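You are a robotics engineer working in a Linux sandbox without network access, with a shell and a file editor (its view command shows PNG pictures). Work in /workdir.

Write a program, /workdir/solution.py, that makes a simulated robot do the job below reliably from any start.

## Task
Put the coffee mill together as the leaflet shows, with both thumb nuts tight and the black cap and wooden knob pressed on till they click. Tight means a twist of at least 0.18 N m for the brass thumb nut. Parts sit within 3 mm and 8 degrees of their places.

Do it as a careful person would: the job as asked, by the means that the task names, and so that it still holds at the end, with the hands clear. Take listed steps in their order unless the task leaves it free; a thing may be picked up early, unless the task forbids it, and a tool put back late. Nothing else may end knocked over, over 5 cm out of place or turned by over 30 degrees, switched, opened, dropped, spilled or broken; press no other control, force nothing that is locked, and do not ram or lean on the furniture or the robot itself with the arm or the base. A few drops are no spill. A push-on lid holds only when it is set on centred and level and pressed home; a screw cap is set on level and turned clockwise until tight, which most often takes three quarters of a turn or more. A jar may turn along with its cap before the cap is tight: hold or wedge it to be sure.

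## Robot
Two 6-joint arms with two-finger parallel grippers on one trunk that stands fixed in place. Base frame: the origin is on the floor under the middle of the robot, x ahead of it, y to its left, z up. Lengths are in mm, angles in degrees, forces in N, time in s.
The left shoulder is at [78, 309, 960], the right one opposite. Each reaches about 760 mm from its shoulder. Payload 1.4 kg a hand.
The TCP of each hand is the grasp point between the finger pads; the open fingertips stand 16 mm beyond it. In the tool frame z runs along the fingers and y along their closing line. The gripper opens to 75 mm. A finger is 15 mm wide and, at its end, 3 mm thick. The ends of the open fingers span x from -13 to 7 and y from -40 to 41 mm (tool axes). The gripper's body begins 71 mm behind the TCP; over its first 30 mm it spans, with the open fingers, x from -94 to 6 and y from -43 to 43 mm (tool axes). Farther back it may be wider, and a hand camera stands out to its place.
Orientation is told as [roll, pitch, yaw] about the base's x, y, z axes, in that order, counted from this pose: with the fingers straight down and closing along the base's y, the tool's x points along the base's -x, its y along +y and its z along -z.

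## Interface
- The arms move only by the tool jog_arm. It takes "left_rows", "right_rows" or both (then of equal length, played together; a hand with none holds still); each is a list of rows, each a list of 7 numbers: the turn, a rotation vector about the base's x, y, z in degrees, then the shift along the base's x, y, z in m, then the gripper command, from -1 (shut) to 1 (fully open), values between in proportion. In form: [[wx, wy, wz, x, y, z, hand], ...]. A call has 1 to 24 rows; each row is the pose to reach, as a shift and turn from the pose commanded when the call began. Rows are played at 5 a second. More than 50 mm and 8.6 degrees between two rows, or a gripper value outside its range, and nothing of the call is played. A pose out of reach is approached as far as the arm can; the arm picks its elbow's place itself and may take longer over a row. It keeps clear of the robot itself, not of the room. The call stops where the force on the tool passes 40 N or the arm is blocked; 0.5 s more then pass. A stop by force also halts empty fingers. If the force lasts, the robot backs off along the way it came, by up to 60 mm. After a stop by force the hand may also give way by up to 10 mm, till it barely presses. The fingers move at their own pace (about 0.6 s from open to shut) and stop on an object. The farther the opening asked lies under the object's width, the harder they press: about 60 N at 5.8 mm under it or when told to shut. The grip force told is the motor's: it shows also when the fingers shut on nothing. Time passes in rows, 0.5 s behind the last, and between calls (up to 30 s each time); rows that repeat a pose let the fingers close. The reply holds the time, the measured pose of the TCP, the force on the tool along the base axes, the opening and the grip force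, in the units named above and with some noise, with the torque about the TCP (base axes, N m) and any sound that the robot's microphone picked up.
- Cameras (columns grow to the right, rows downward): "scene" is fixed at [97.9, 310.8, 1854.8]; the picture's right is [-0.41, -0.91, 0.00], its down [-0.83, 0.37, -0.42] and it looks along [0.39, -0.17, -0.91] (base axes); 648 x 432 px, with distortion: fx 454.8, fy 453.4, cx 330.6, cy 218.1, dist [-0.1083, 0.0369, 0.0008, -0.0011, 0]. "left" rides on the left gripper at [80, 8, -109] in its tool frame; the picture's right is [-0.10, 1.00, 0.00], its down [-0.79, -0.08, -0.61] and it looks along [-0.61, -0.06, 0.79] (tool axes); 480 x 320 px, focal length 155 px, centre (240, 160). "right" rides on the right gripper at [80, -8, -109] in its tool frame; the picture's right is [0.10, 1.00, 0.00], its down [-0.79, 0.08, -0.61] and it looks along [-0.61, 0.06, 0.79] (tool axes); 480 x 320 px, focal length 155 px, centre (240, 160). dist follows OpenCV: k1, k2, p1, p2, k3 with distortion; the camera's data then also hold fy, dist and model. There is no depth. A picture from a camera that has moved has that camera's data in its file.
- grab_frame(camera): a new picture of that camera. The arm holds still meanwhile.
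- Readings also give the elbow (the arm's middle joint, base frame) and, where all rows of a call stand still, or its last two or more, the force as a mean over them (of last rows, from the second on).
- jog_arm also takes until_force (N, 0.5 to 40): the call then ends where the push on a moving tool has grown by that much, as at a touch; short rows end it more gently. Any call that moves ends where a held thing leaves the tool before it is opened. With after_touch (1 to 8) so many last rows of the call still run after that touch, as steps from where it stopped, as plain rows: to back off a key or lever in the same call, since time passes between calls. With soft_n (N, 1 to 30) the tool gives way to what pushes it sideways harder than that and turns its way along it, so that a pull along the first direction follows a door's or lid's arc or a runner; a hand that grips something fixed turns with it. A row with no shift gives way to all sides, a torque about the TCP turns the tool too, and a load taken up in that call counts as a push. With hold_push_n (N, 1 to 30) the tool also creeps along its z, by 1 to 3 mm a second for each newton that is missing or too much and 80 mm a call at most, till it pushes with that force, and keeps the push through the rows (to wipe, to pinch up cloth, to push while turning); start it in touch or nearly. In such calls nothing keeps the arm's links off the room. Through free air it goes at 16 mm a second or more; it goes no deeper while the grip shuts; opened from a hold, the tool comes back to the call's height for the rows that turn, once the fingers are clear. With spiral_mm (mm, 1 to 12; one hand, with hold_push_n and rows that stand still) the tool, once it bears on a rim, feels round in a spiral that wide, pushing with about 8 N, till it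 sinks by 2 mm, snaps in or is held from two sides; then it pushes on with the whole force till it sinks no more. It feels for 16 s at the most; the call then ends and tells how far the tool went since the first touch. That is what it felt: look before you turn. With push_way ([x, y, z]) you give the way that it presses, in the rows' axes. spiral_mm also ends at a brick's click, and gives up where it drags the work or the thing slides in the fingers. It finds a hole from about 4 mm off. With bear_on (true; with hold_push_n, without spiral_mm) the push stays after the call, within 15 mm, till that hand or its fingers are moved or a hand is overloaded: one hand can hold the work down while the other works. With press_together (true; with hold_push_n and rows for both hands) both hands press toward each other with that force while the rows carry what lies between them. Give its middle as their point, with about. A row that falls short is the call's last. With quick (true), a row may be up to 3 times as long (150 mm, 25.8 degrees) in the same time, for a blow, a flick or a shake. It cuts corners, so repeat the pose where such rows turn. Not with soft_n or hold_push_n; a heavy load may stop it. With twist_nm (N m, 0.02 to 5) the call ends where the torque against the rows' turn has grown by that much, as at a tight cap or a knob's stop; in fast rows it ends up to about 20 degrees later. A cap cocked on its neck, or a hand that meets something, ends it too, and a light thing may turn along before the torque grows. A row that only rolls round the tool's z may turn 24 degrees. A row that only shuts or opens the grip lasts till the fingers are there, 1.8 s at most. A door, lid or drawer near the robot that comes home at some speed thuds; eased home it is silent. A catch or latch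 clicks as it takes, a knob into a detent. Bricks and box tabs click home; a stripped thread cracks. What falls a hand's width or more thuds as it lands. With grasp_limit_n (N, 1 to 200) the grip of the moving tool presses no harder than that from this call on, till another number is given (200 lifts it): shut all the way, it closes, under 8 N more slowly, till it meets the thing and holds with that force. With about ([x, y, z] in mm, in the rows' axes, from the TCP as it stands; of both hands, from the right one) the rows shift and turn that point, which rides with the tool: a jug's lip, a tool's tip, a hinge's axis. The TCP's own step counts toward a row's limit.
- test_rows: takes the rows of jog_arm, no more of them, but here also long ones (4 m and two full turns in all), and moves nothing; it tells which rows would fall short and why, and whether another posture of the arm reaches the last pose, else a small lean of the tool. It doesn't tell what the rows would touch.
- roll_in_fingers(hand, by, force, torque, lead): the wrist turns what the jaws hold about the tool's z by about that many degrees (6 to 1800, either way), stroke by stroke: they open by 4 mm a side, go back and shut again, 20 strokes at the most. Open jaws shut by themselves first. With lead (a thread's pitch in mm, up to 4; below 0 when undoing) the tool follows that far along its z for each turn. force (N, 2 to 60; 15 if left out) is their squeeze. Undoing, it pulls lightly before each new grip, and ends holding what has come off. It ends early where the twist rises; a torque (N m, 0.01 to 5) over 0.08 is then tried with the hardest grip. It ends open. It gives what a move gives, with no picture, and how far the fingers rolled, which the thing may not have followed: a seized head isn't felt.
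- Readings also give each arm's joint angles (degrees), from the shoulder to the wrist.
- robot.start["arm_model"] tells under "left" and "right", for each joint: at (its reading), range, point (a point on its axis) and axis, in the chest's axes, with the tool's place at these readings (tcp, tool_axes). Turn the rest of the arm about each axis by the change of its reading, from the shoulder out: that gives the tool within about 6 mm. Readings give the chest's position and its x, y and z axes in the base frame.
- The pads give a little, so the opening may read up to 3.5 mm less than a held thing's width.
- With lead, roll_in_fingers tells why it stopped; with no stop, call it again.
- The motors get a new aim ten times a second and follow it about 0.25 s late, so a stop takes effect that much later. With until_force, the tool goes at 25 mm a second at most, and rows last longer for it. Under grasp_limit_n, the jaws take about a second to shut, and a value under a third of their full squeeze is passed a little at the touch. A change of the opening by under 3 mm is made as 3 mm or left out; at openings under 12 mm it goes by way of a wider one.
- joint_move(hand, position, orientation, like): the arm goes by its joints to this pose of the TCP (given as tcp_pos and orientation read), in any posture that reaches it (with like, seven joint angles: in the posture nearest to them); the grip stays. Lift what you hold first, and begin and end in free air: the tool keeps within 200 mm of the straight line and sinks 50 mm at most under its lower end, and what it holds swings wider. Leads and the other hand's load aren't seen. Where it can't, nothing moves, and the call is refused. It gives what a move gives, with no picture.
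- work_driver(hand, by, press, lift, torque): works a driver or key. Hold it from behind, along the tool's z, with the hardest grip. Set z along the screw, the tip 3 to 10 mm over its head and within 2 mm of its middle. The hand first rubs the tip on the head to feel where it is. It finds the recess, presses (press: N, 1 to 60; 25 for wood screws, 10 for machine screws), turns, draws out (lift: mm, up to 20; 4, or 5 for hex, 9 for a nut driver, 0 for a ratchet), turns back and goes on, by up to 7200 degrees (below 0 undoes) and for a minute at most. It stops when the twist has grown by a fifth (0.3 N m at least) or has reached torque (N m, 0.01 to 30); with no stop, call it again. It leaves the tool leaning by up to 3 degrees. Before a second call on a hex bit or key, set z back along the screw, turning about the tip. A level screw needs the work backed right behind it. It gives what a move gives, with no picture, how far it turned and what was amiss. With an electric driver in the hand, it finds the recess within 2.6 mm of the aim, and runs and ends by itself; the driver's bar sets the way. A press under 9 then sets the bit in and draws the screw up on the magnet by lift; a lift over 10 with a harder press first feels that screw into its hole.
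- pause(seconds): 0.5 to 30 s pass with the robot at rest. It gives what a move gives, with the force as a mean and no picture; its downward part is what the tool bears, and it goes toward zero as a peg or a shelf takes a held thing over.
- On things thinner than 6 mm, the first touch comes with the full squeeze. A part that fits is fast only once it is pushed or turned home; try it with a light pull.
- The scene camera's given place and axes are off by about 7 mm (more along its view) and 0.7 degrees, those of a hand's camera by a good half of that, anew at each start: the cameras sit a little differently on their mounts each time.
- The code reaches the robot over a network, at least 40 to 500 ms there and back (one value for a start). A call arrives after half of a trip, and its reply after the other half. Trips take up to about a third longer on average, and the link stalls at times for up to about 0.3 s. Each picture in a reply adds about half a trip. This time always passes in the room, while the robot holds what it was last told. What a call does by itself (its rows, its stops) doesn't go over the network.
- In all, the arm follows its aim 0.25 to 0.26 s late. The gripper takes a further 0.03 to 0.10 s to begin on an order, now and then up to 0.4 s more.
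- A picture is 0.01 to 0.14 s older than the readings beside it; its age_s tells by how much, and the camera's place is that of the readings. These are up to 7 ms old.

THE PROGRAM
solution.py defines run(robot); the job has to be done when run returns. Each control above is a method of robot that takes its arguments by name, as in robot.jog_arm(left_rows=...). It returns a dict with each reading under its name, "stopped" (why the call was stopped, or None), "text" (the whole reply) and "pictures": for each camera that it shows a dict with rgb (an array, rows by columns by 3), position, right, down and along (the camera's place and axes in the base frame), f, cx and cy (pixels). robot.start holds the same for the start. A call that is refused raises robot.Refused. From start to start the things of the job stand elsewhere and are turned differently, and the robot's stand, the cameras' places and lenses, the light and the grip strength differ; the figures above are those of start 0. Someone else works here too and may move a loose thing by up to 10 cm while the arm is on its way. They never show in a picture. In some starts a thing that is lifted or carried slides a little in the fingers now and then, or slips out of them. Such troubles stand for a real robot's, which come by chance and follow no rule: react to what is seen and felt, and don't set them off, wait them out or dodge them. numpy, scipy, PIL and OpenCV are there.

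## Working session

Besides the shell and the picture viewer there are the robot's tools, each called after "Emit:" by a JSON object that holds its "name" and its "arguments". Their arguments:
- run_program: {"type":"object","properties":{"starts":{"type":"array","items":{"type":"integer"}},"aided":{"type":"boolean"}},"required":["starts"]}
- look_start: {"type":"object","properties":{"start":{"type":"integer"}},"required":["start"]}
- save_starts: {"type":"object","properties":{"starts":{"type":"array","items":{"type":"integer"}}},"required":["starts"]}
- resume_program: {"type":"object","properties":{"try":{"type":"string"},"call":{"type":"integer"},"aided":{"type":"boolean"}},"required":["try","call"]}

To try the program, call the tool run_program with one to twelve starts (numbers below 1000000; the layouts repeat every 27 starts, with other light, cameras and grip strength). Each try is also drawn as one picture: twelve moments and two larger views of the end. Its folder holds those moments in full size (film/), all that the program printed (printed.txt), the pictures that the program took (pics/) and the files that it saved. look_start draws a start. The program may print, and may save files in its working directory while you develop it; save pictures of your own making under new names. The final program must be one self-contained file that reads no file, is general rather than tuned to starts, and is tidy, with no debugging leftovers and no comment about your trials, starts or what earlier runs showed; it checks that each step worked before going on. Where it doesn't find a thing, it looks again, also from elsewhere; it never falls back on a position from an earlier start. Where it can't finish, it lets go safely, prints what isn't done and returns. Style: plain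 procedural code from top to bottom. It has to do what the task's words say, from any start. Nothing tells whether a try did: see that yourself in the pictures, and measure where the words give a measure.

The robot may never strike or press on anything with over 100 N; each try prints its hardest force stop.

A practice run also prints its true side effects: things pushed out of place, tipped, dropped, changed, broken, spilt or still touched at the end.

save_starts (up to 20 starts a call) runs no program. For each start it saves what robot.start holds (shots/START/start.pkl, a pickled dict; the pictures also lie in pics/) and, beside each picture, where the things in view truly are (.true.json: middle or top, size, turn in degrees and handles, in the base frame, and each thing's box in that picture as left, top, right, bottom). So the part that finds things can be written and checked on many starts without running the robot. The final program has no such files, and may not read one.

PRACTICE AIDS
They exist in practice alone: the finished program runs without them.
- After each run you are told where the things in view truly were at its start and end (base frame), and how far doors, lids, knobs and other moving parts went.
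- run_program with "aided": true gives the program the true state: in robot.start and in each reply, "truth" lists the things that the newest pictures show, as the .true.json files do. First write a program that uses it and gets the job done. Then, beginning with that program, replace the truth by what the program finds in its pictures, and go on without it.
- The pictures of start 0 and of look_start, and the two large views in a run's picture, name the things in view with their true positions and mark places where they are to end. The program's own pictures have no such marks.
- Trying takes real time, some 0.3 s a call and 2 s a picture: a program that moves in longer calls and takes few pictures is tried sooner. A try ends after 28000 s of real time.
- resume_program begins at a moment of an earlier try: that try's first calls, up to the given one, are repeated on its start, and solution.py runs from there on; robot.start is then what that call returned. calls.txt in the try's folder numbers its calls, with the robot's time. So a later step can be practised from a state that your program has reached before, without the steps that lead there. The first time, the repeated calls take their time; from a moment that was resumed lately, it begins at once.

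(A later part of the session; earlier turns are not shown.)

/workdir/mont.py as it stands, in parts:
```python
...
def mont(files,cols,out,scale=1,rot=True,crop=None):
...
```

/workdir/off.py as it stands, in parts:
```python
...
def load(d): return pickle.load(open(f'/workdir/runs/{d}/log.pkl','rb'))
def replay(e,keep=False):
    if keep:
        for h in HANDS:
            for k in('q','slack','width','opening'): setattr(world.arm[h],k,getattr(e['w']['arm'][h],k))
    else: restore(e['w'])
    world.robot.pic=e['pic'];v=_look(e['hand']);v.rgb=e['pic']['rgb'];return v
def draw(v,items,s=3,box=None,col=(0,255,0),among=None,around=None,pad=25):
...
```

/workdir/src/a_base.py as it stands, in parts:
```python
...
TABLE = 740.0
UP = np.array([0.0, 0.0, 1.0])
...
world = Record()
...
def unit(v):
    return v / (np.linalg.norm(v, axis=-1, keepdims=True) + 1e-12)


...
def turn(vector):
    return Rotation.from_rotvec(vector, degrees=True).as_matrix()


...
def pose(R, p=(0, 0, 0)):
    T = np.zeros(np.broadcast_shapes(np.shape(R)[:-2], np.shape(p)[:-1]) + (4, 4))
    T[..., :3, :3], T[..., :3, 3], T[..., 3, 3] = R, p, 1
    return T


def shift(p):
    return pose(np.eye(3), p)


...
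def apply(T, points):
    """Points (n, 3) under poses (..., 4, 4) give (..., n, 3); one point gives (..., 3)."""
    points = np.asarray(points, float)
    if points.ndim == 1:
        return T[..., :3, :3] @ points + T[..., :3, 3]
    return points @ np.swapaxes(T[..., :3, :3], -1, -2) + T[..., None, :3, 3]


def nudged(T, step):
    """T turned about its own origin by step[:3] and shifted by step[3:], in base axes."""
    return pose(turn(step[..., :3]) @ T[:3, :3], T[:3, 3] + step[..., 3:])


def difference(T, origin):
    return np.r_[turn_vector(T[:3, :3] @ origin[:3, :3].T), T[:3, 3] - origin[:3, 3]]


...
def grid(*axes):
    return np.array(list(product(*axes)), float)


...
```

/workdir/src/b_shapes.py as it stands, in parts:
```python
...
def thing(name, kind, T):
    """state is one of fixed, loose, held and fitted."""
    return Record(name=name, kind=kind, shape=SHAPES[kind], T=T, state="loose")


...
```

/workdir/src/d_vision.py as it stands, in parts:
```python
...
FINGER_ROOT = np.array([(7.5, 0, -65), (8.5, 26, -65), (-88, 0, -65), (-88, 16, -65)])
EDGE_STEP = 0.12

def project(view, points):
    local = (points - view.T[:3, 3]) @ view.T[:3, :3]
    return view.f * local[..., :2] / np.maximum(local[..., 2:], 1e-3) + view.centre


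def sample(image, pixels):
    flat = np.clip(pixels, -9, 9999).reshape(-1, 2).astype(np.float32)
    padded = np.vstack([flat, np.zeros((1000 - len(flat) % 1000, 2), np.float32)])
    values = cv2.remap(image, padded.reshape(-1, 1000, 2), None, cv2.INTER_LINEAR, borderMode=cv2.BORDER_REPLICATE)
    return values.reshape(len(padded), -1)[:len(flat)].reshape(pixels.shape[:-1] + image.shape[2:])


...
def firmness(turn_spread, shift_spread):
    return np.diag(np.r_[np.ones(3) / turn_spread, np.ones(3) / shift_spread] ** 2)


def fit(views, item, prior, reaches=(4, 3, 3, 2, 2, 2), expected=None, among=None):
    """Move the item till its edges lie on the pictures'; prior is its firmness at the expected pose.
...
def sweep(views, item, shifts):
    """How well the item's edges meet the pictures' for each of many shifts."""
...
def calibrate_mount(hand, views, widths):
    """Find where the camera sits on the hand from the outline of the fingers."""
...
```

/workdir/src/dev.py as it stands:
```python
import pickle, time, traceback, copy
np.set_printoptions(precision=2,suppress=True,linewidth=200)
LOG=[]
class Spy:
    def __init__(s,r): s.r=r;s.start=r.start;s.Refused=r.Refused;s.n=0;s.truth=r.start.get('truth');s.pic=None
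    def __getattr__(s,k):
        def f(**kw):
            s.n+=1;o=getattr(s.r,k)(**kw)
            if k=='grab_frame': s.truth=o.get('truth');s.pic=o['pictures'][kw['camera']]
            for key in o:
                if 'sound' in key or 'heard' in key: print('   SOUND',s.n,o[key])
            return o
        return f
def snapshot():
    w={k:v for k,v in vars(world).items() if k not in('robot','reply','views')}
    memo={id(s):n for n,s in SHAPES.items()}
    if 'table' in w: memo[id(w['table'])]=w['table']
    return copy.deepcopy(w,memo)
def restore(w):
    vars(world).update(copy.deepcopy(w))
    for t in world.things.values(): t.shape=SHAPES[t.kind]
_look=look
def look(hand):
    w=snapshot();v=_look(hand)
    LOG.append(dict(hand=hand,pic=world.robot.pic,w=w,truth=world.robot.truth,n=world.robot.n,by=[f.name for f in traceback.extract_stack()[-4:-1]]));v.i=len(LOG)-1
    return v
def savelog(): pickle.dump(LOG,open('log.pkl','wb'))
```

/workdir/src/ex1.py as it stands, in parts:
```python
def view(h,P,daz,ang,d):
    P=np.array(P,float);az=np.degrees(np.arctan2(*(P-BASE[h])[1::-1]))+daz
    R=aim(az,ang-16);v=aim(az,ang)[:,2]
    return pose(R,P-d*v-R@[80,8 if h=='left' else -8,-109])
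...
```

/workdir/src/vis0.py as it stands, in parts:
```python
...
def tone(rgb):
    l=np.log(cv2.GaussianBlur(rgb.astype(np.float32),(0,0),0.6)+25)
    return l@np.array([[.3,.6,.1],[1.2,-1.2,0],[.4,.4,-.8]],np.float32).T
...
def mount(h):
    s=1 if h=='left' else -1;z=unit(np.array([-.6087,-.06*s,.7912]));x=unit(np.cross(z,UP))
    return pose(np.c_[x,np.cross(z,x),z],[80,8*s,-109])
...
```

View /workdir/v/a.png

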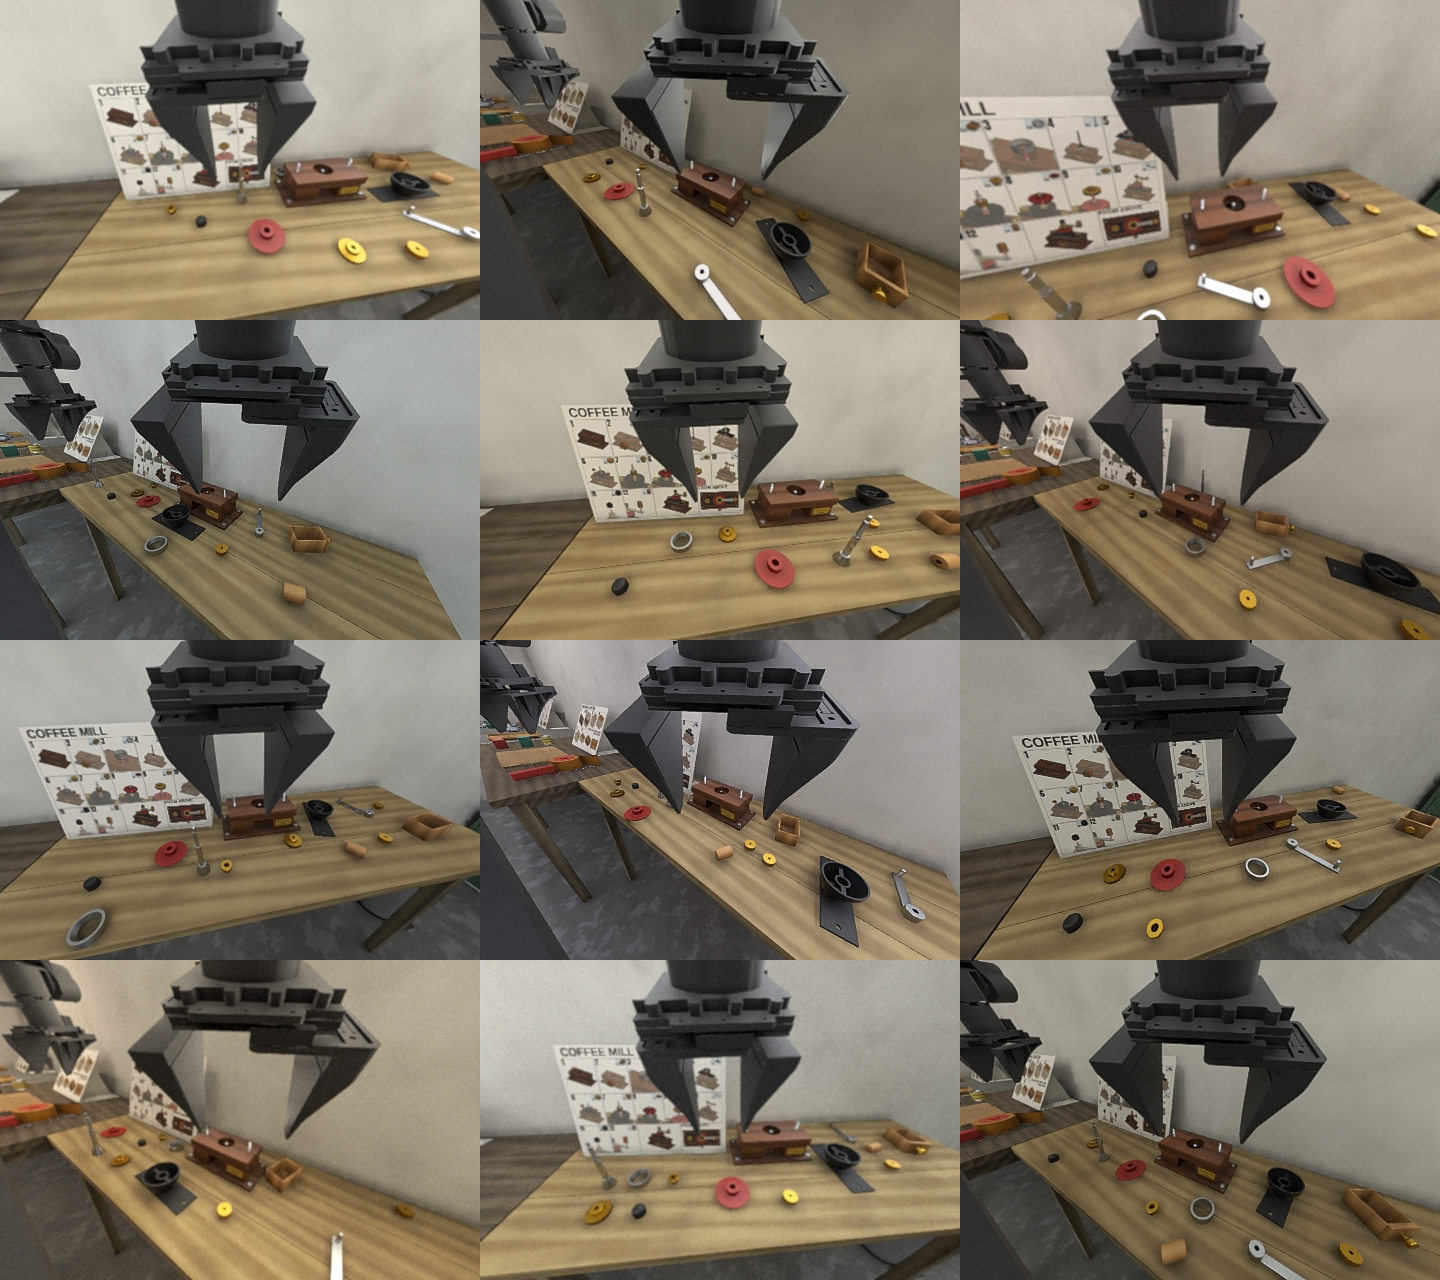

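```bash
cd /workdir && python -c "
exec(open('off.py').read())
ims=[]
def table_tone(view):
    px=project(view,grid(np.arange(330,560,12),np.arange(-300,400,12),[TABLE]));px=px[sample(view.mask,px)==0]
    return np.median(sample(view.tone,px),0)
for i in range(1,13):
    L=load(f'009_start{i}');V=[replay(e) for e in L[:6]]
    print(i,*[table_tone(v) for v in V], np.median(V[1].tone[280:315,215:265].reshape(-1,3),0))
    v=V[1] if i%2 else V[5]
    d=v.tone-table_tone(v)
    if i in(1,2,3,6,9,10): ims.append(np.clip(128+np.dstack([d[...,0]*100,d[...,2]*250,d[...,1]*400]),0,255).astype(np.uint8))
mont(ims,3,'v/a.png')
"
```

```text
1 [5.06 0.16 0.27] [5.06 0.15 0.26] [5.06 0.15 0.27] [4.8  0.14 0.28] [4.82 0.14 0.28] [4.88 0.14 0.28] [ 4.3  -0.    0.01]
2 [5.03 0.08 0.22] [5.01 0.08 0.21] [4.77 0.08 0.21] [4.78 0.16 0.27] [4.88 0.16 0.28] [4.84 0.17 0.28] [ 4.04 -0.06 -0.03]
3 [4.8  0.18 0.21] [4.92 0.18 0.26] [4.8  0.18 0.27] [4.9  0.13 0.25] [4.8  0.15 0.25] [4.9  0.15 0.25] [4.18 0.03 0.03]
4 [4.73 0.15 0.26] [4.85 0.15 0.27] [4.78 0.15 0.26] [4.82 0.13 0.25] [4.77 0.12 0.24] [4.77 0.12 0.24] [ 4.23 -0.01  0.01]
5 [4.93 0.18 0.3 ] [4.94 0.18 0.3 ] [4.97 0.17 0.3 ] [4.8  0.17 0.28] [4.86 0.17 0.28] [4.9  0.17 0.29] [4.24 0.02 0.04]
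6 [4.8  0.27 0.35] [4.96 0.27 0.36] [4.92 0.27 0.36] [4.75 0.2  0.29] [4.8  0.19 0.29] [4.83 0.2  0.29] [4.19 0.1  0.09]
7 [4.83 0.15 0.26] [4.84 0.15 0.26] [4.77 0.15 0.26] [4.89 0.14 0.25] [4.86 0.14 0.25] [4.92 0.14 0.25] [ 4.06 -0.01 -0.01]
8 [4.97 0.13 0.25] [5.03 0.13 0.25] [4.93 0.13 0.25] [4.99 0.15 0.23] [4.97 0.15 0.23] [5.03 0.15 0.23] [ 4.13 -0.01 -0.  ]
9 [4.88 0.16 0.27] [4.85 0.16 0.26] [4.85 0.16 0.26] [4.92 0.18 0.29] [4.88 0.18 0.29] [4.88 0.18 0.29] [3.94 0.   0.01]
10 [4.84 0.17 0.28] [4.96 0.16 0.29] [4.92 0.16 0.29] [4.89 0.22 0.34] [4.83 0.22 0.34] [4.94 0.22 0.34] [4.07 0.   0.04]
11 [4.93 0.15 0.25] [5.   0.14 0.25] [4.97 0.14 0.25] [5.04 0.18 0.28] [5.06 0.18 0.29] [5.07 0.19 0.29] [ 4.19 -0.01 -0.  ]
12 [4.8  0.17 0.29] [4.77 0.16 0.28] [4.8  0.16 0.28] [4.51 0.16 0.28] [4.65 0.16 0.28] [4.67 0.16 0.28] [4.06 0.01 0.03]
```

View /workdir/v/a.png

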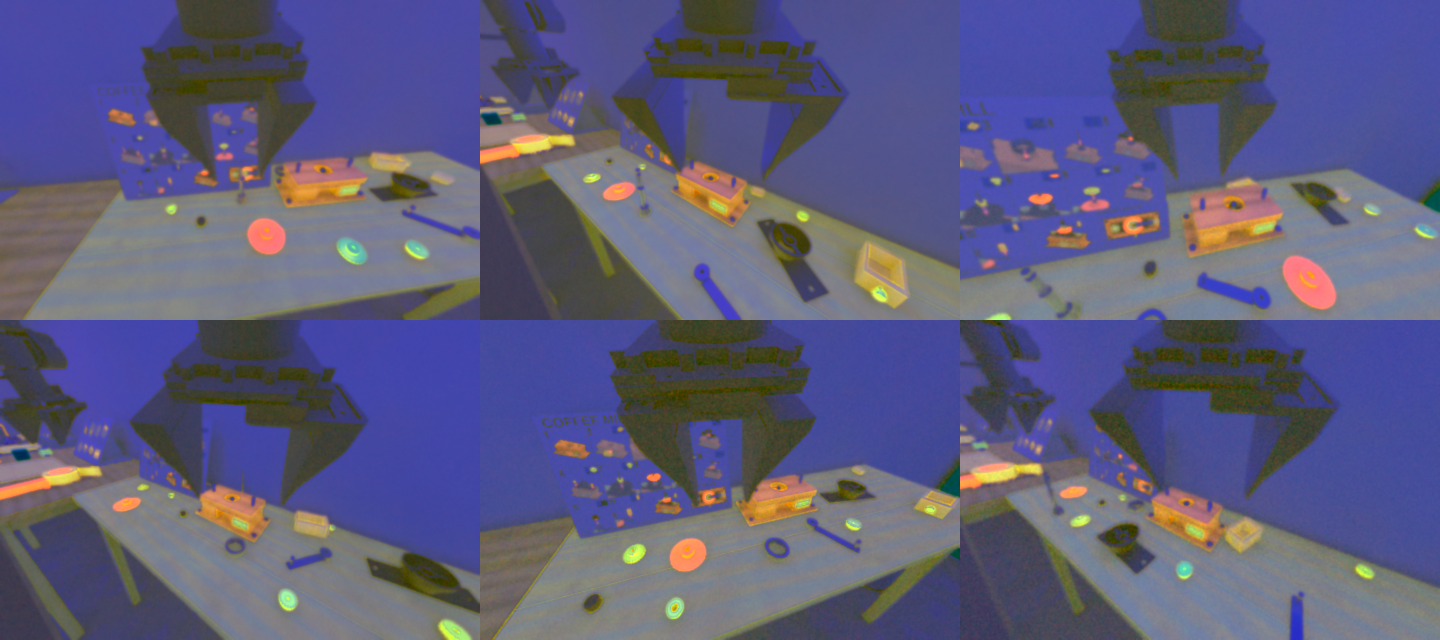

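```bash
cd /workdir && cat > t1.py <<'E'
exec(open('off.py').read())
rng=np.random.default_rng(0)
def table_tone(view):
    px=project(view,grid(np.arange(330,560,12),np.arange(-300,400,12),[TABLE]));px=px[sample(view.mask,px)==0]
    return np.median(sample(view.tone,px),0)
def rough(v,tt):
    d=v.tone-tt
    m=((d[...,1]>0.06)&(d[...,1]<0.42)&(d[...,0]<0.05)&(d[...,2]<0.02)).astype(np.float32)
    m=np.where(v.mask>0,0.4,m).astype(np.float32)
    fill=grid(np.linspace(-45,45,5),np.linspace(-90,90,11),np.linspace(5,72,4))
    places=grid(np.arange(300,850,8),np.arange(-250,400,8),[TABLE])
    s=sample(m,project(v,places[:,None]+fill)).mean(1)
    return places[s.argmax()],s.max()
ims=[]
for i in range(1,13):
    L=load(f'009_start{i}');V=[replay(e) for e in L[:6]]
    for h,k in(('left',0),('right',3)):
        calibrate_mount(h,V[k:k+3],[e['w']['arm'][h].width for e in L[k:k+3]])
    print(i,'mounts',world.arm['left'].mount[:3,3],world.arm['right'].mount[:3,3],world.arm['left'].told_mount[:3,3],world.arm['right'].told_mount[:3,3])
    V=[replay(e,True) for e in L[:6]]
    for k in(1,2,4,5):
        v=V[k];t0=time.time()
        p,s=rough(v,table_tone(V[k//3*3+1]))
        res=[]
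        for n in range(20):
            c=p+[0,0,40];ray=c-v.T[:3,3]
            b=thing('body','body',shift(c+ray*rng.normal(0,0.08))@pose(turn(rng.normal(0,[3,3,6])))@shift([0,0,-40]))
            fit([v],b,firmness(5,40),(6,5,5,4,3,3,2,2,2));res.append(b)
        res.sort(key=lambda b:-b.score);b=res[0]
        print('  ',k,p[:2],round(s,2),np.array([r.score for r in res[:8]]),difference(b.T,shift([0,0,740])),round(time.time()-t0,1))
        if k in(1,5): ims.append(draw(v,[b],2,around=b.T[:3,3]+[0,0,40],pad=60))
mont(ims,6,'v/a.png')
E
python t1.py
```

```text
1 mounts [  80.61    5.2  -109.08] [  76.83   -8.57 -108.7 ] [  81.83    7.9  -108.97] [  79.51   -7.04 -108.77]
   1 [524. -10.] 0.65 [0.2  0.2  0.19 0.18 0.18 0.17 0.17 0.17] [ -1.63   1.89  -6.53 553.82 -45.27 -40.63] 0.6
   2 [532. -18.] 0.67 [0.23 0.21 0.21 0.2  0.18 0.18 0.17 0.17] [  2.37  -1.25  -0.64 504.8    0.96  19.73] 0.6
   4 [548.  54.] 0.59 [0.22 0.21 0.2  0.19 0.19 0.18 0.17 0.17] [ -6.92  -9.52  -9.67 494.04 -12.22  48.59] 0.6
   5 [516.  22.] 0.45 [0.23 0.22 0.21 0.21 0.21 0.21 0.21 0.21] [  3.49  -0.46  -6.04 506.75  22.18   5.07] 0.6
2 mounts [  80.64   12.55 -105.91] [  82.86   -6.51 -110.41] [  81.73    7.72 -109.  ] [  79.51   -7.43 -108.54]
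   1 [548. -34.] 0.66 [0.28 0.26 0.26 0.26 0.25 0.24 0.22 0.21] [ -5.89   8.36  -1.52 533.27 -35.39  -3.76] 0.6
   2 [516.  -2.] 0.67 [0.24 0.24 0.24 0.24 0.23 0.21 0.21 0.19] [ -0.58   2.88   3.61 493.79   8.53  12.67] 0.6
   4 [532.  30.] 0.6 [0.26 0.26 0.25 0.25 0.24 0.24 0.24 0.23] [  7.21   6.62   3.72 551.31  63.11 -31.34] 0.6
   5 [524.  14.] 0.61 [0.24 0.22 0.22 0.2  0.2  0.19 0.19 0.19] [  2.16   0.49  -2.3  494.78  -2.16  23.01] 0.6
3 mounts [  82.18    6.75 -110.6 ] [  78.25   -8.8  -107.65] [  81.69    7.95 -108.9 ] [  79.68   -6.7  -109.06]
   1 [412. 190.] 0.56 [0.4  0.34 0.33 0.28 0.28 0.28 0.26 0.26] [  3.27   0.62   2.36 421.96 174.84 -18.82] 0.6
   2 [444. 174.] 0.56 [0.24 0.23 0.23 0.22 0.21 0.2  0.19 0.18] [  2.89  -1.47   2.57 445.16 175.81  -0.7 ] 0.6
   4 [452. 238.] 0.49 [0.15 0.15 0.14 0.13 0.13 0.13 0.12 0.12] [ -0.72  -0.38   2.72 479.06 308.33 -33.02] 0.6
   5 [484. 246.] 0.47 [0.17 0.16 0.15 0.15 0.15 0.15 0.15 0.14] [ -0.96  -3.76   2.54 436.6  168.65  51.45] 0.5
4 mounts [  80.58    4.04 -112.96] [  83.2    -9.11 -112.26] [  81.8     7.91 -109.27] [  79.59   -7.08 -108.75]
   1 [548. 126.] 0.53 [0.21 0.21 0.21 0.21 0.2  0.2  0.2  0.19] [ -1.3    5.39  -4.41 548.7  120.35 -15.18] 0.5
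   2 [564. 134.] 0.51 [0.2  0.18 0.18 0.16 0.16 0.16 0.16 0.15] [ -0.68   1.99  -4.86 535.02 133.59  13.7 ] 0.6
   4 [500.  94.] 0.48 [0.57 0.57 0.56 0.56 0.55 0.49 0.48 0.42] [ -0.13   4.74  -2.13 519.07 125.4  -32.67] 0.6
   5 [524. 126.] 0.46 [0.2  0.19 0.19 0.19 0.19 0.18 0.18 0.18] [  1.49   5.26  -0.25 485.93  93.87  28.27] 0.5
5 mounts [  80.47    6.5  -111.32] [  78.03   -6.51 -106.76] [  81.98    8.03 -109.05] [  79.21   -7.27 -109.09]
   1 [532.   6.] 0.61 [0.21 0.2  0.2  0.18 0.18 0.18 0.18 0.18] [  6.06   2.87   1.98 476.8   47.94  40.17] 0.6
   2 [548.  -2.] 0.63 [0.22 0.2  0.2  0.18 0.18 0.18 0.17 0.17] [ -4.42   5.67  -8.79 569.05 -15.77 -35.58] 0.7
   4 [492.  -2.] 0.57 [0.54 0.53 0.44 0.39 0.35 0.35 0.35 0.31] [ -0.59   2.45  -4.   501.6   -0.29 -22.37] 0.6
   5 [492. -34.] 0.61 [0.59 0.45 0.4  0.34 0.33 0.32 0.32 0.3 ] [ -2.03   1.47  -4.36 505.14 -10.63 -19.43] 0.6
6 mounts [  82.72    6.54 -110.58] [  78.84   -7.13 -110.08] [  81.75    7.79 -109.04] [  78.89   -6.71 -108.89]
   1 [548.  62.] 0.62 [0.35 0.34 0.31 0.3  0.28 0.28 0.27 0.27] [  2.48  -0.26  -0.02 548.51  64.17  -6.69] 0.5
   2 [556.  38.] 0.55 [0.56 0.56 0.56 0.56 0.56 0.56 0.54 0.49] [  0.04  -0.57  -1.79 546.6   35.29  -1.31] 0.5
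   4 [484. -42.] 0.44 [0.24 0.19 0.19 0.19 0.19 0.18 0.17 0.17] [ -1.82  10.46  -3.94 549.04  17.88 -70.5 ] 0.6
   5 [516. -10.] 0.46 [0.49 0.49 0.47 0.45 0.41 0.4  0.26 0.26] [ -2.08   1.82  -3.03 531.49  12.73 -26.25] 0.6
7 mounts [  78.78   10.96 -103.71] [  86.53   -6.07 -114.35] [  81.78    7.81 -108.84] [  79.48   -7.14 -108.9 ]
   1 [604. 166.] 0.52 [0.24 0.23 0.23 0.22 0.22 0.2  0.19 0.18] [ -0.47  -1.77  -2.37 599.43 166.75  -3.43] 0.5
   2 [604. 174.] 0.56 [0.24 0.24 0.23 0.23 0.23 0.23 0.23 0.22] [  0.27   7.87  -0.18 624.69 173.9  -31.43] 0.5
   4 [596. 214.] 0.52 [0.18 0.18 0.18 0.18 0.17 0.16 0.16 0.16] [ -0.78  -4.1   -3.09 651.67 276.85 -34.29] 0.6
   5 [628. 214.] 0.44 [0.19 0.16 0.16 0.16 0.16 0.16 0.15 0.15] [  9.96   4.57  -4.79 646.85 233.59 -19.77] 0.4
8 mounts [  76.67    6.28 -111.9 ] [  79.73   -6.15 -105.04] [  82.75    7.82 -108.22] [  79.39   -6.85 -108.85]
   1 [652.  14.] 0.5 [0.22 0.21 0.2  0.2  0.19 0.19 0.19 0.19] [ -0.78   5.25  -4.6  603.16  50.91  35.09] 0.4
   2 [636. -18.] 0.49 [0.25 0.25 0.23 0.23 0.22 0.21 0.21 0.2 ] [ -1.18   8.66  -9.28 657.91 -19.71 -32.05] 0.6
   4 [780. 118.] 0.55 [0.26 0.26 0.26 0.26 0.26 0.25 0.25 0.24] [  5.78   1.99  -0.19 829.07 142.05 -26.38] 0.4
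   5 [748.  70.] 0.45 [0.21 0.2  0.2  0.2  0.2  0.2  0.2  0.2 ] [ -4.46   7.96  -1.44 796.13  99.89 -32.86] 0.6
9 mounts [  71.03    7.91 -103.14] [  79.83   -8.91 -104.64] [  81.81    8.09 -109.15] [  79.42   -6.99 -108.64]
   1 [572.  46.] 0.52 [0.27 0.27 0.26 0.26 0.25 0.23 0.23 0.21] [ -2.03   0.93   2.71 546.32  58.91  16.22] 0.5
   2 [604.  54.] 0.53 [0.21 0.2  0.2  0.2  0.2  0.2  0.19 0.19] [ -1.91  -0.51  -3.32 603.54  55.25   4.04] 0.5
   4 [660. 102.] 0.55 [0.19 0.18 0.18 0.18 0.17 0.17 0.17 0.17] [  7.24   5.9   -9.21 646.91 101.52   0.06] 0.6
   5 [612.  70.] 0.52 [0.33 0.29 0.29 0.28 0.27 0.27 0.26 0.26] [  4.17  10.88   1.7  570.22  65.25   9.56] 0.6
10 mounts [  84.32    5.77 -111.06] [  81.25   -4.83 -104.39] [  81.55    7.85 -108.86] [  79.47   -6.84 -109.06]
   1 [524.  -2.] 0.62 [0.23 0.23 0.23 0.22 0.21 0.2  0.2  0.18] [ -3.37   4.37  -5.57 478.62  33.56  29.99] 0.6
   2 [532.  14.] 0.67 [0.29 0.27 0.27 0.26 0.25 0.25 0.24 0.24] [  0.24   7.94  -0.59 528.79  11.76 -12.92] 0.6
   4 [500.  54.] 0.55 [0.21 0.17 0.17 0.17 0.16 0.16 0.16 0.16] [  9.21   4.45   5.96 493.86  53.78   0.99] 0.6
   5 [468. -18.] 0.45 [0.38 0.33 0.29 0.27 0.23 0.23 0.22 0.22] [ -0.87   2.87  -1.5  488.29  11.34 -28.73] 0.6
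11 mounts [  84.49    9.91 -107.82] [  76.84   -8.81 -104.14] [  81.89    7.8  -109.04] [  79.58   -6.9  -108.45]
   1 [532.  86.] 0.57 [0.25 0.23 0.2  0.2  0.2  0.18 0.18 0.17] [  2.55  10.11  -6.1  543.17  76.99 -25.66] 0.6
   2 [564.  46.] 0.54 [0.22 0.21 0.18 0.16 0.16 0.16 0.16 0.15] [ -0.12   0.05  -7.9  527.04  63.12  23.73] 0.6
   4 [604. 134.] 0.51 [0.18 0.17 0.17 0.16 0.16 0.16 0.16 0.16] [ -1.99   5.33  -5.89 616.1  150.34  -9.53] 0.7
   5 [580. 102.] 0.45 [0.19 0.19 0.19 0.18 0.18 0.18 0.18 0.17] [  4.69   0.54   0.84 566.92 103.27  -1.11] 0.6
12 mounts [  86.27   10.45 -116.33] [  79.93   -7.59 -110.53] [  81.65    7.83 -108.92] [  79.73   -6.93 -108.83]
   1 [476.   6.] 0.46 [0.55 0.55 0.55 0.55 0.55 0.55 0.55 0.55] [ -0.37   3.48  -0.32 484.56  -7.49 -21.7 ] 0.6
   2 [492.  14.] 0.44 [0.24 0.23 0.23 0.22 0.21 0.21 0.2  0.2 ] [  0.15   5.4   -0.61 486.22  10.12  -5.53] 0.7
   4 [300. 398.] 0.4 [0.21 0.17 0.16 0.16 0.15 0.15 0.14 0.12] [ -0.13   8.27  12.04 296.37 370.03  13.19] 0.2
   5 [700. 398.] 0.4 [0.32 0.28 0.23 0.23 0.22 0.22 0.22 0.21] [  3.74  -0.09   6.84 757.88 502.16 -41.48] 0.2
```

View /workdir/v/a.png

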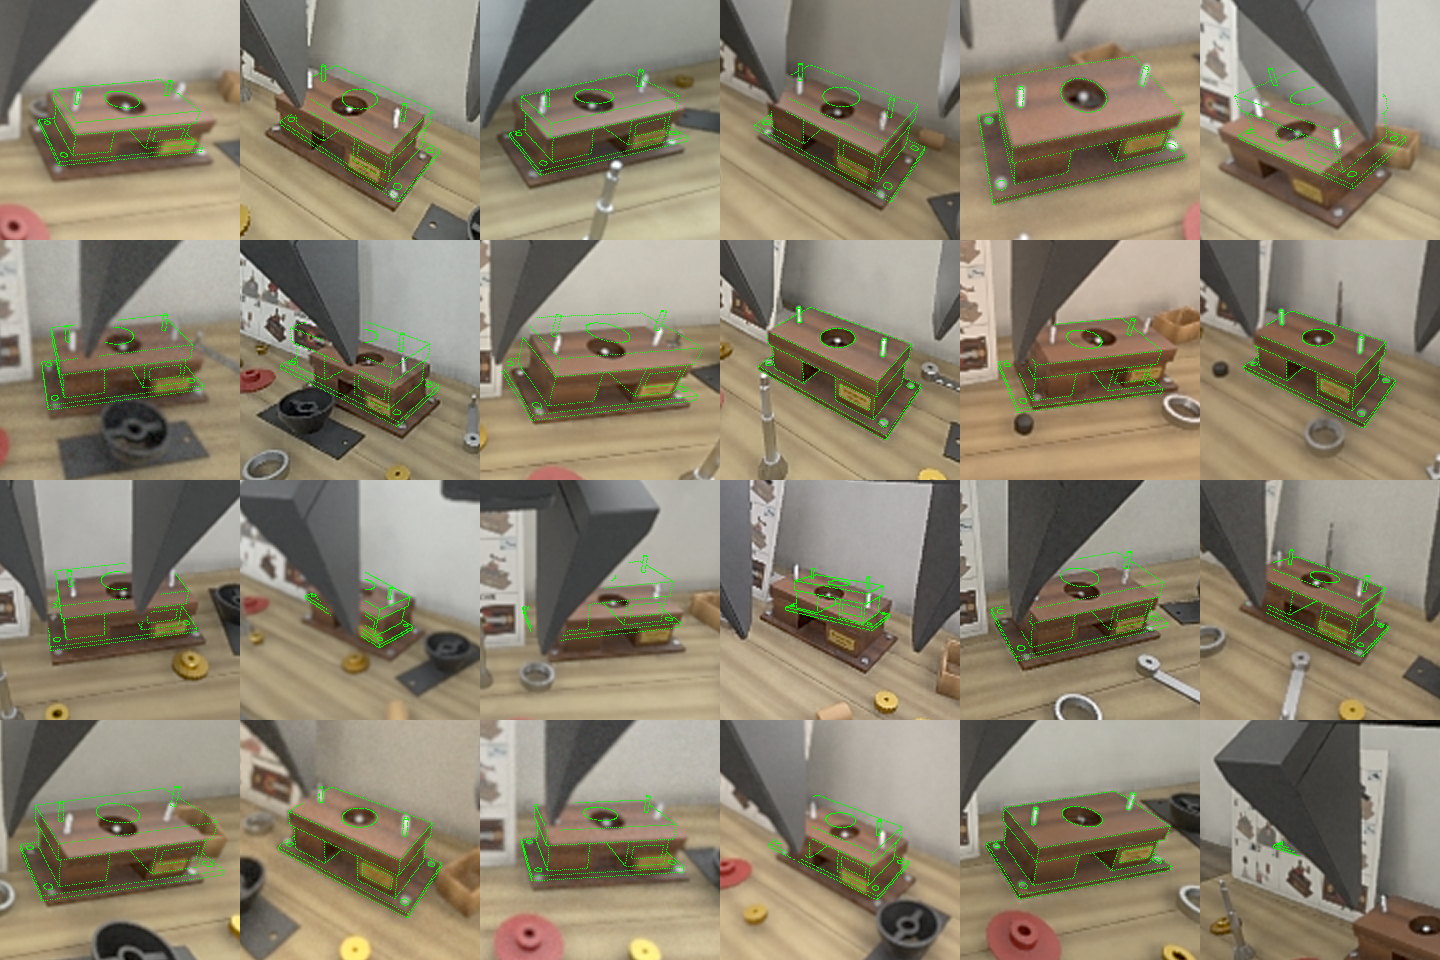

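```bash
cd /workdir && cat > t2.py <<'E'
exec(open('off.py').read())
def table_tone(view):
    px=project(view,grid(np.arange(330,560,12),np.arange(-300,400,12),[TABLE]));px=px[sample(view.mask,px)==0]
    return np.median(sample(view.tone,px),0)
for i,k,x in[(5,5,[-2.03,1.47,-4.36,505.14,-10.63,-19.43]),(6,2,[0.04,-0.57,-1.79,546.6,35.29,-1.31]),(12,1,[-0.37,3.48,-0.32,484.56,-7.49,-21.7]),(3,1,[3.27,0.62,2.36,421.96,174.84,-18.82])]:
    L=load(f'009_start{i}');V=[replay(e) for e in L[:6]]
    for h,j in(('left',0),('right',3)): calibrate_mount(h,V[j:j+3],[e['w']['arm'][h].width for e in L[j:j+3]])
    v=replay(L[k],True);T=nudged(shift([0,0,740]),np.array(x));d=v.tone-table_tone(v)
    for n,P in[('top',grid(np.linspace(-40,40,9),[-60,-45,45,60],[76.7])),('front',grid([-45],np.linspace(35,85,9),[20,30,40])),('slab',grid([-49],np.linspace(-85,85,19),[60,68])),('side',grid(np.linspace(-40,40,9),[89 if k<3 else -89],[20,30,40])),('base',grid(np.linspace(-30,30,9),[103 if k<3 else -103],[8]))]:
        c=sample(d,project(v,apply(T,P)));print(i,n,c.mean(0),c.std(0))
for i in range(1,13):
    L=load(f'009_start{i}');V=[replay(e) for e in L[:6]]
    print(i,[np.percentile(np.sqrt(v.slopes[...,0]+v.slopes[...,2]),[25,95,99]).round(3).tolist() for v in (V[1],V[4])])
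E
python t2.py
```

```text
5 top [-0.18  0.14 -0.05] [0.15 0.06 0.05]
5 front [-0.68  0.23  0.09] [0.08 0.03 0.04]
5 slab [-0.63  0.23  0.08] [0.04 0.03 0.03]
5 side [-0.72  0.18  0.03] [0.06 0.04 0.03]
5 base [-0.54  0.15 -0.03] [0.06 0.04 0.04]
6 top [-0.28  0.14 -0.04] [0.07 0.05 0.04]
6 front [-0.78  0.22  0.07] [0.08 0.03 0.03]
6 slab [-0.72  0.21  0.06] [0.03 0.02 0.03]
6 side [-0.56  0.11 -0.03] [0.13 0.04 0.04]
6 base [-0.76  0.09 -0.08] [0.06 0.04 0.03]
12 top [-0.16  0.14 -0.03] [0.14 0.07 0.06]
12 front [-0.63  0.24  0.1 ] [0.09 0.03 0.04]
12 slab [-0.56  0.22  0.08] [0.04 0.02 0.02]
12 side [-0.74  0.18  0.04] [0.08 0.03 0.02]
12 base [-0.64  0.13 -0.04] [0.05 0.03 0.03]
3 top [-0.05  0.13 -0.04] [0.09 0.04 0.04]
3 front [-0.74  0.23  0.11] [0.08 0.03 0.04]
3 slab [-0.66  0.23  0.11] [0.04 0.03 0.03]
3 side [-0.47  0.14  0.  ] [0.14 0.04 0.02]
3 base [-0.55  0.07 -0.09] [0.08 0.03 0.02]
1 [[0.007, 0.249, 0.43], [0.009, 0.309, 0.566]]
2 [[0.008, 0.318, 0.538], [0.006, 0.298, 0.539]]
3 [[0.011, 0.271, 0.453], [0.008, 0.237, 0.471]]
4 [[0.015, 0.233, 0.412], [0.009, 0.274, 0.547]]
5 [[0.006, 0.298, 0.526], [0.007, 0.305, 0.576]]
6 [[0.007, 0.303, 0.549], [0.007, 0.253, 0.477]]
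7 [[0.007, 0.289, 0.503], [0.007, 0.205, 0.391]]
8 [[0.007, 0.269, 0.482], [0.011, 0.311, 0.575]]
9 [[0.014, 0.357, 0.634], [0.013, 0.286, 0.504]]
10 [[0.01, 0.316, 0.534], [0.015, 0.252, 0.432]]
11 [[0.015, 0.255, 0.432], [0.008, 0.262, 0.472]]
12 [[0.006, 0.298, 0.54], [0.008, 0.281, 0.528]]
```

```bash
cd /workdir && sed -i 's/^EDGE_STEP = 0.12/EDGE_STEP = 0.08/' src/d_vision.py && cat > t1.py <<'E'
exec(open('off.py').read())
rng=np.random.default_rng(0)
def table_tone(view):
    px=project(view,grid(np.arange(330,560,12),np.arange(-300,400,12),[TABLE]));px=px[sample(view.mask,px)==0]
    return np.median(sample(view.tone,px),0)
def rough(v,tt):
    d=v.tone-tt
    m=((d[...,1]>0.06)&(d[...,1]<0.33)&(d[...,0]<0.03)&(d[...,2]<d[...,1]-0.08)).astype(np.float32)
    m=np.where(v.mask>0,0.3,m).astype(np.float32)
    fill=grid(np.linspace(-45,45,5),np.linspace(-90,90,11),np.linspace(5,72,4))
    places=grid(np.arange(300,850,8),np.arange(-250,400,8),[TABLE])
    s=sample(m,project(v,places[:,None]+fill)).mean(1)
    return places[s.argmax()],s.max()
ims=[]
for i in range(1,13):
    L=load(f'009_start{i}');V=[replay(e) for e in L[:6]]
    for h,k in(('left',0),('right',3)):
        calibrate_mount(h,V[k:k+3],[e['w']['arm'][h].width for e in L[k:k+3]])
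    V=[replay(e,True) for e in L[:6]]
    for kk in((0,1,2),(3,4,5)):
        t0=time.time()
        R=[rough(V[k],table_tone(V[kk[1]])) for k in kk];j=np.argmax([r[1] for r in R]);p,s=R[j];v=V[kk[j]]
        res=[]
        c=p+[0,0,40];ray=c-v.T[:3,3];side=unit(np.cross(ray,UP));ax=np.array([side,unit(np.cross(ray,side))])
        shifts=grid(*[np.arange(-7,7.1)]*2)@ax*np.linalg.norm(ray)/130
        for n in range(60):
            b=thing('body','body',shift(c+ray*rng.normal(0,0.07))@pose(turn(rng.normal(0,[2,2,5])))@shift([0,0,-40]))
            sc=sweep([v],b,shifts);b.T=shift(shifts[sc.argmax()])@b.T;b.score=sc.max();res.append(b)
        res.sort(key=lambda b:-b.score);res=res[:8]
        for b in res: fit([v],b,firmness(5,40),(4,4,3,3,3,2,2,2,2))
        b=max(res,key=lambda b:b.score)
        print(i,kk[j],p[:2],round(s,2),np.array([r.score for r in res[:8]]),difference(b.T,shift([0,0,740])).round(),round(time.time()-t0,1))
        ims.append(draw(v,[b],2,around=b.T[:3,3]+[0,0,40],pad=60))
mont(ims,6,'v/a.png')
E
python t1.py
```

```text
1 1 [492.  14.] 0.92 [0.45 0.45 0.45 0.45 0.45 0.45 0.45 0.45] [  0.  -2.  -4. 501.  -1.  -5.] 0.7
1 4 [516.  46.] 0.95 [0.64 0.64 0.64 0.64 0.64 0.64 0.64 0.64] [  4.  -1.  -2. 490.  23.  16.] 0.6
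2 0 [548.  -2.] 0.92 [0.56 0.56 0.57 0.56 0.38 0.44 0.45 0.5 ] [ -4.  -2.   1. 523.   4.  21.] 0.7
2 5 [492. -10.] 0.88 [0.58 0.58 0.58 0.58 0.58 0.58 0.57 0.58] [  1.   1.  -4. 503.   7.  -8.] 0.7
3 2 [420. 182.] 0.88 [0.51 0.52 0.51 0.51 0.51 0.51 0.51 0.43] [  3.  -2.   3. 430. 176.  -4.] 0.7
3 4 [404. 150.] 0.73 [0.53 0.53 0.53 0.53 0.53 0.53 0.53 0.51] [  1.  -2.   5. 400. 165.   7.] 0.7
4 0 [508. 142.] 0.85 [0.45 0.45 0.45 0.45 0.45 0.45 0.45 0.45] [  1.   1.  -4. 522. 123. -18.] 0.7
4 4 [500.  78.] 0.83 [0.63 0.63 0.63 0.63 0.54 0.63 0.59 0.63] [ -0.   5.  -2. 519. 126. -33.] 0.7
5 0 [484.  46.] 0.91 [0.64 0.64 0.64 0.64 0.64 0.64 0.64 0.64] [  2.   0.  -4. 503.  17. -18.] 0.7
5 3 [484. -18.] 0.88 [0.7  0.7  0.7  0.7  0.7  0.7  0.52 0.7 ] [  0.   3.  -4. 503.  10. -19.] 0.7
6 2 [548.  38.] 0.89 [0.62 0.62 0.62 0.62 0.62 0.62 0.62 0.62] [  0.  -1.  -2. 546.  35.  -1.] 0.7
6 3 [500.   6.] 0.86 [0.6 0.6 0.6 0.6 0.6 0.6 0.6 0.6] [  1.   3.  -3. 522.  36. -22.] 0.7
7 0 [564. 174.] 0.88 [0.58 0.58 0.58 0.58 0.58 0.58 0.58 0.58] [  1.  -0.  -2. 564. 171.  -8.] 0.6
7 4 [564. 134.] 0.84 [0.49 0.49 0.48 0.48 0.49 0.48 0.49 0.48] [ -0.  -1.  -2. 586. 168. -15.] 0.7
8 0 [580.  46.] 0.87 [0.58 0.58 0.58 0.58 0.58 0.58 0.58 0.58] [  1.   1.  -6. 604.  22. -21.] 0.7
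8 3 [668.  22.] 0.94 [0.68 0.68 0.49 0.68 0.65 0.57 0.61 0.68] [ -1.  -4.  -7. 634.  -0.  17.] 0.7
9 0 [532.  70.] 0.89 [0.7 0.7 0.7 0.7 0.7 0.7 0.7 0.7] [ -0.   2.   5. 558.  44. -16.] 0.7
9 4 [612. 102.] 0.93 [0.6  0.6  0.48 0.6  0.6  0.35 0.53 0.32] [  4.  -2.   2. 567.  53.  26.] 0.7
10 2 [508.  14.] 0.9 [0.55 0.55 0.55 0.55 0.55 0.55 0.55 0.55] [ -0.  -2.  -1. 504.  18.   3.] 0.7
10 4 [476.  14.] 0.75 [0.46 0.46 0.46 0.46 0.46 0.46 0.46 0.46] [  2.   3.  -1. 492.  30. -20.] 0.7
11 2 [532.  86.] 0.86 [0.46 0.45 0.45 0.45 0.41 0.36 0.45 0.4 ] [  2.  -1.  -7. 544.  80. -10.] 0.7
11 4 [556.  70.] 0.89 [0.51 0.51 0.51 0.51 0.51 0.51 0.51 0.51] [  1.   1.  -6. 561.  83.  -7.] 0.7
12 0 [476.  14.] 0.91 [0.67 0.67 0.67 0.67 0.67 0.67 0.67 0.67] [ -1.   3.  -0. 491. -19. -13.] 0.7
12 3 [452. -42.] 0.86 [0.65 0.64 0.62 0.65 0.64 0.64 0.59 0.41] [ -1.   3.   0. 474.  -7. -25.] 0.7
```

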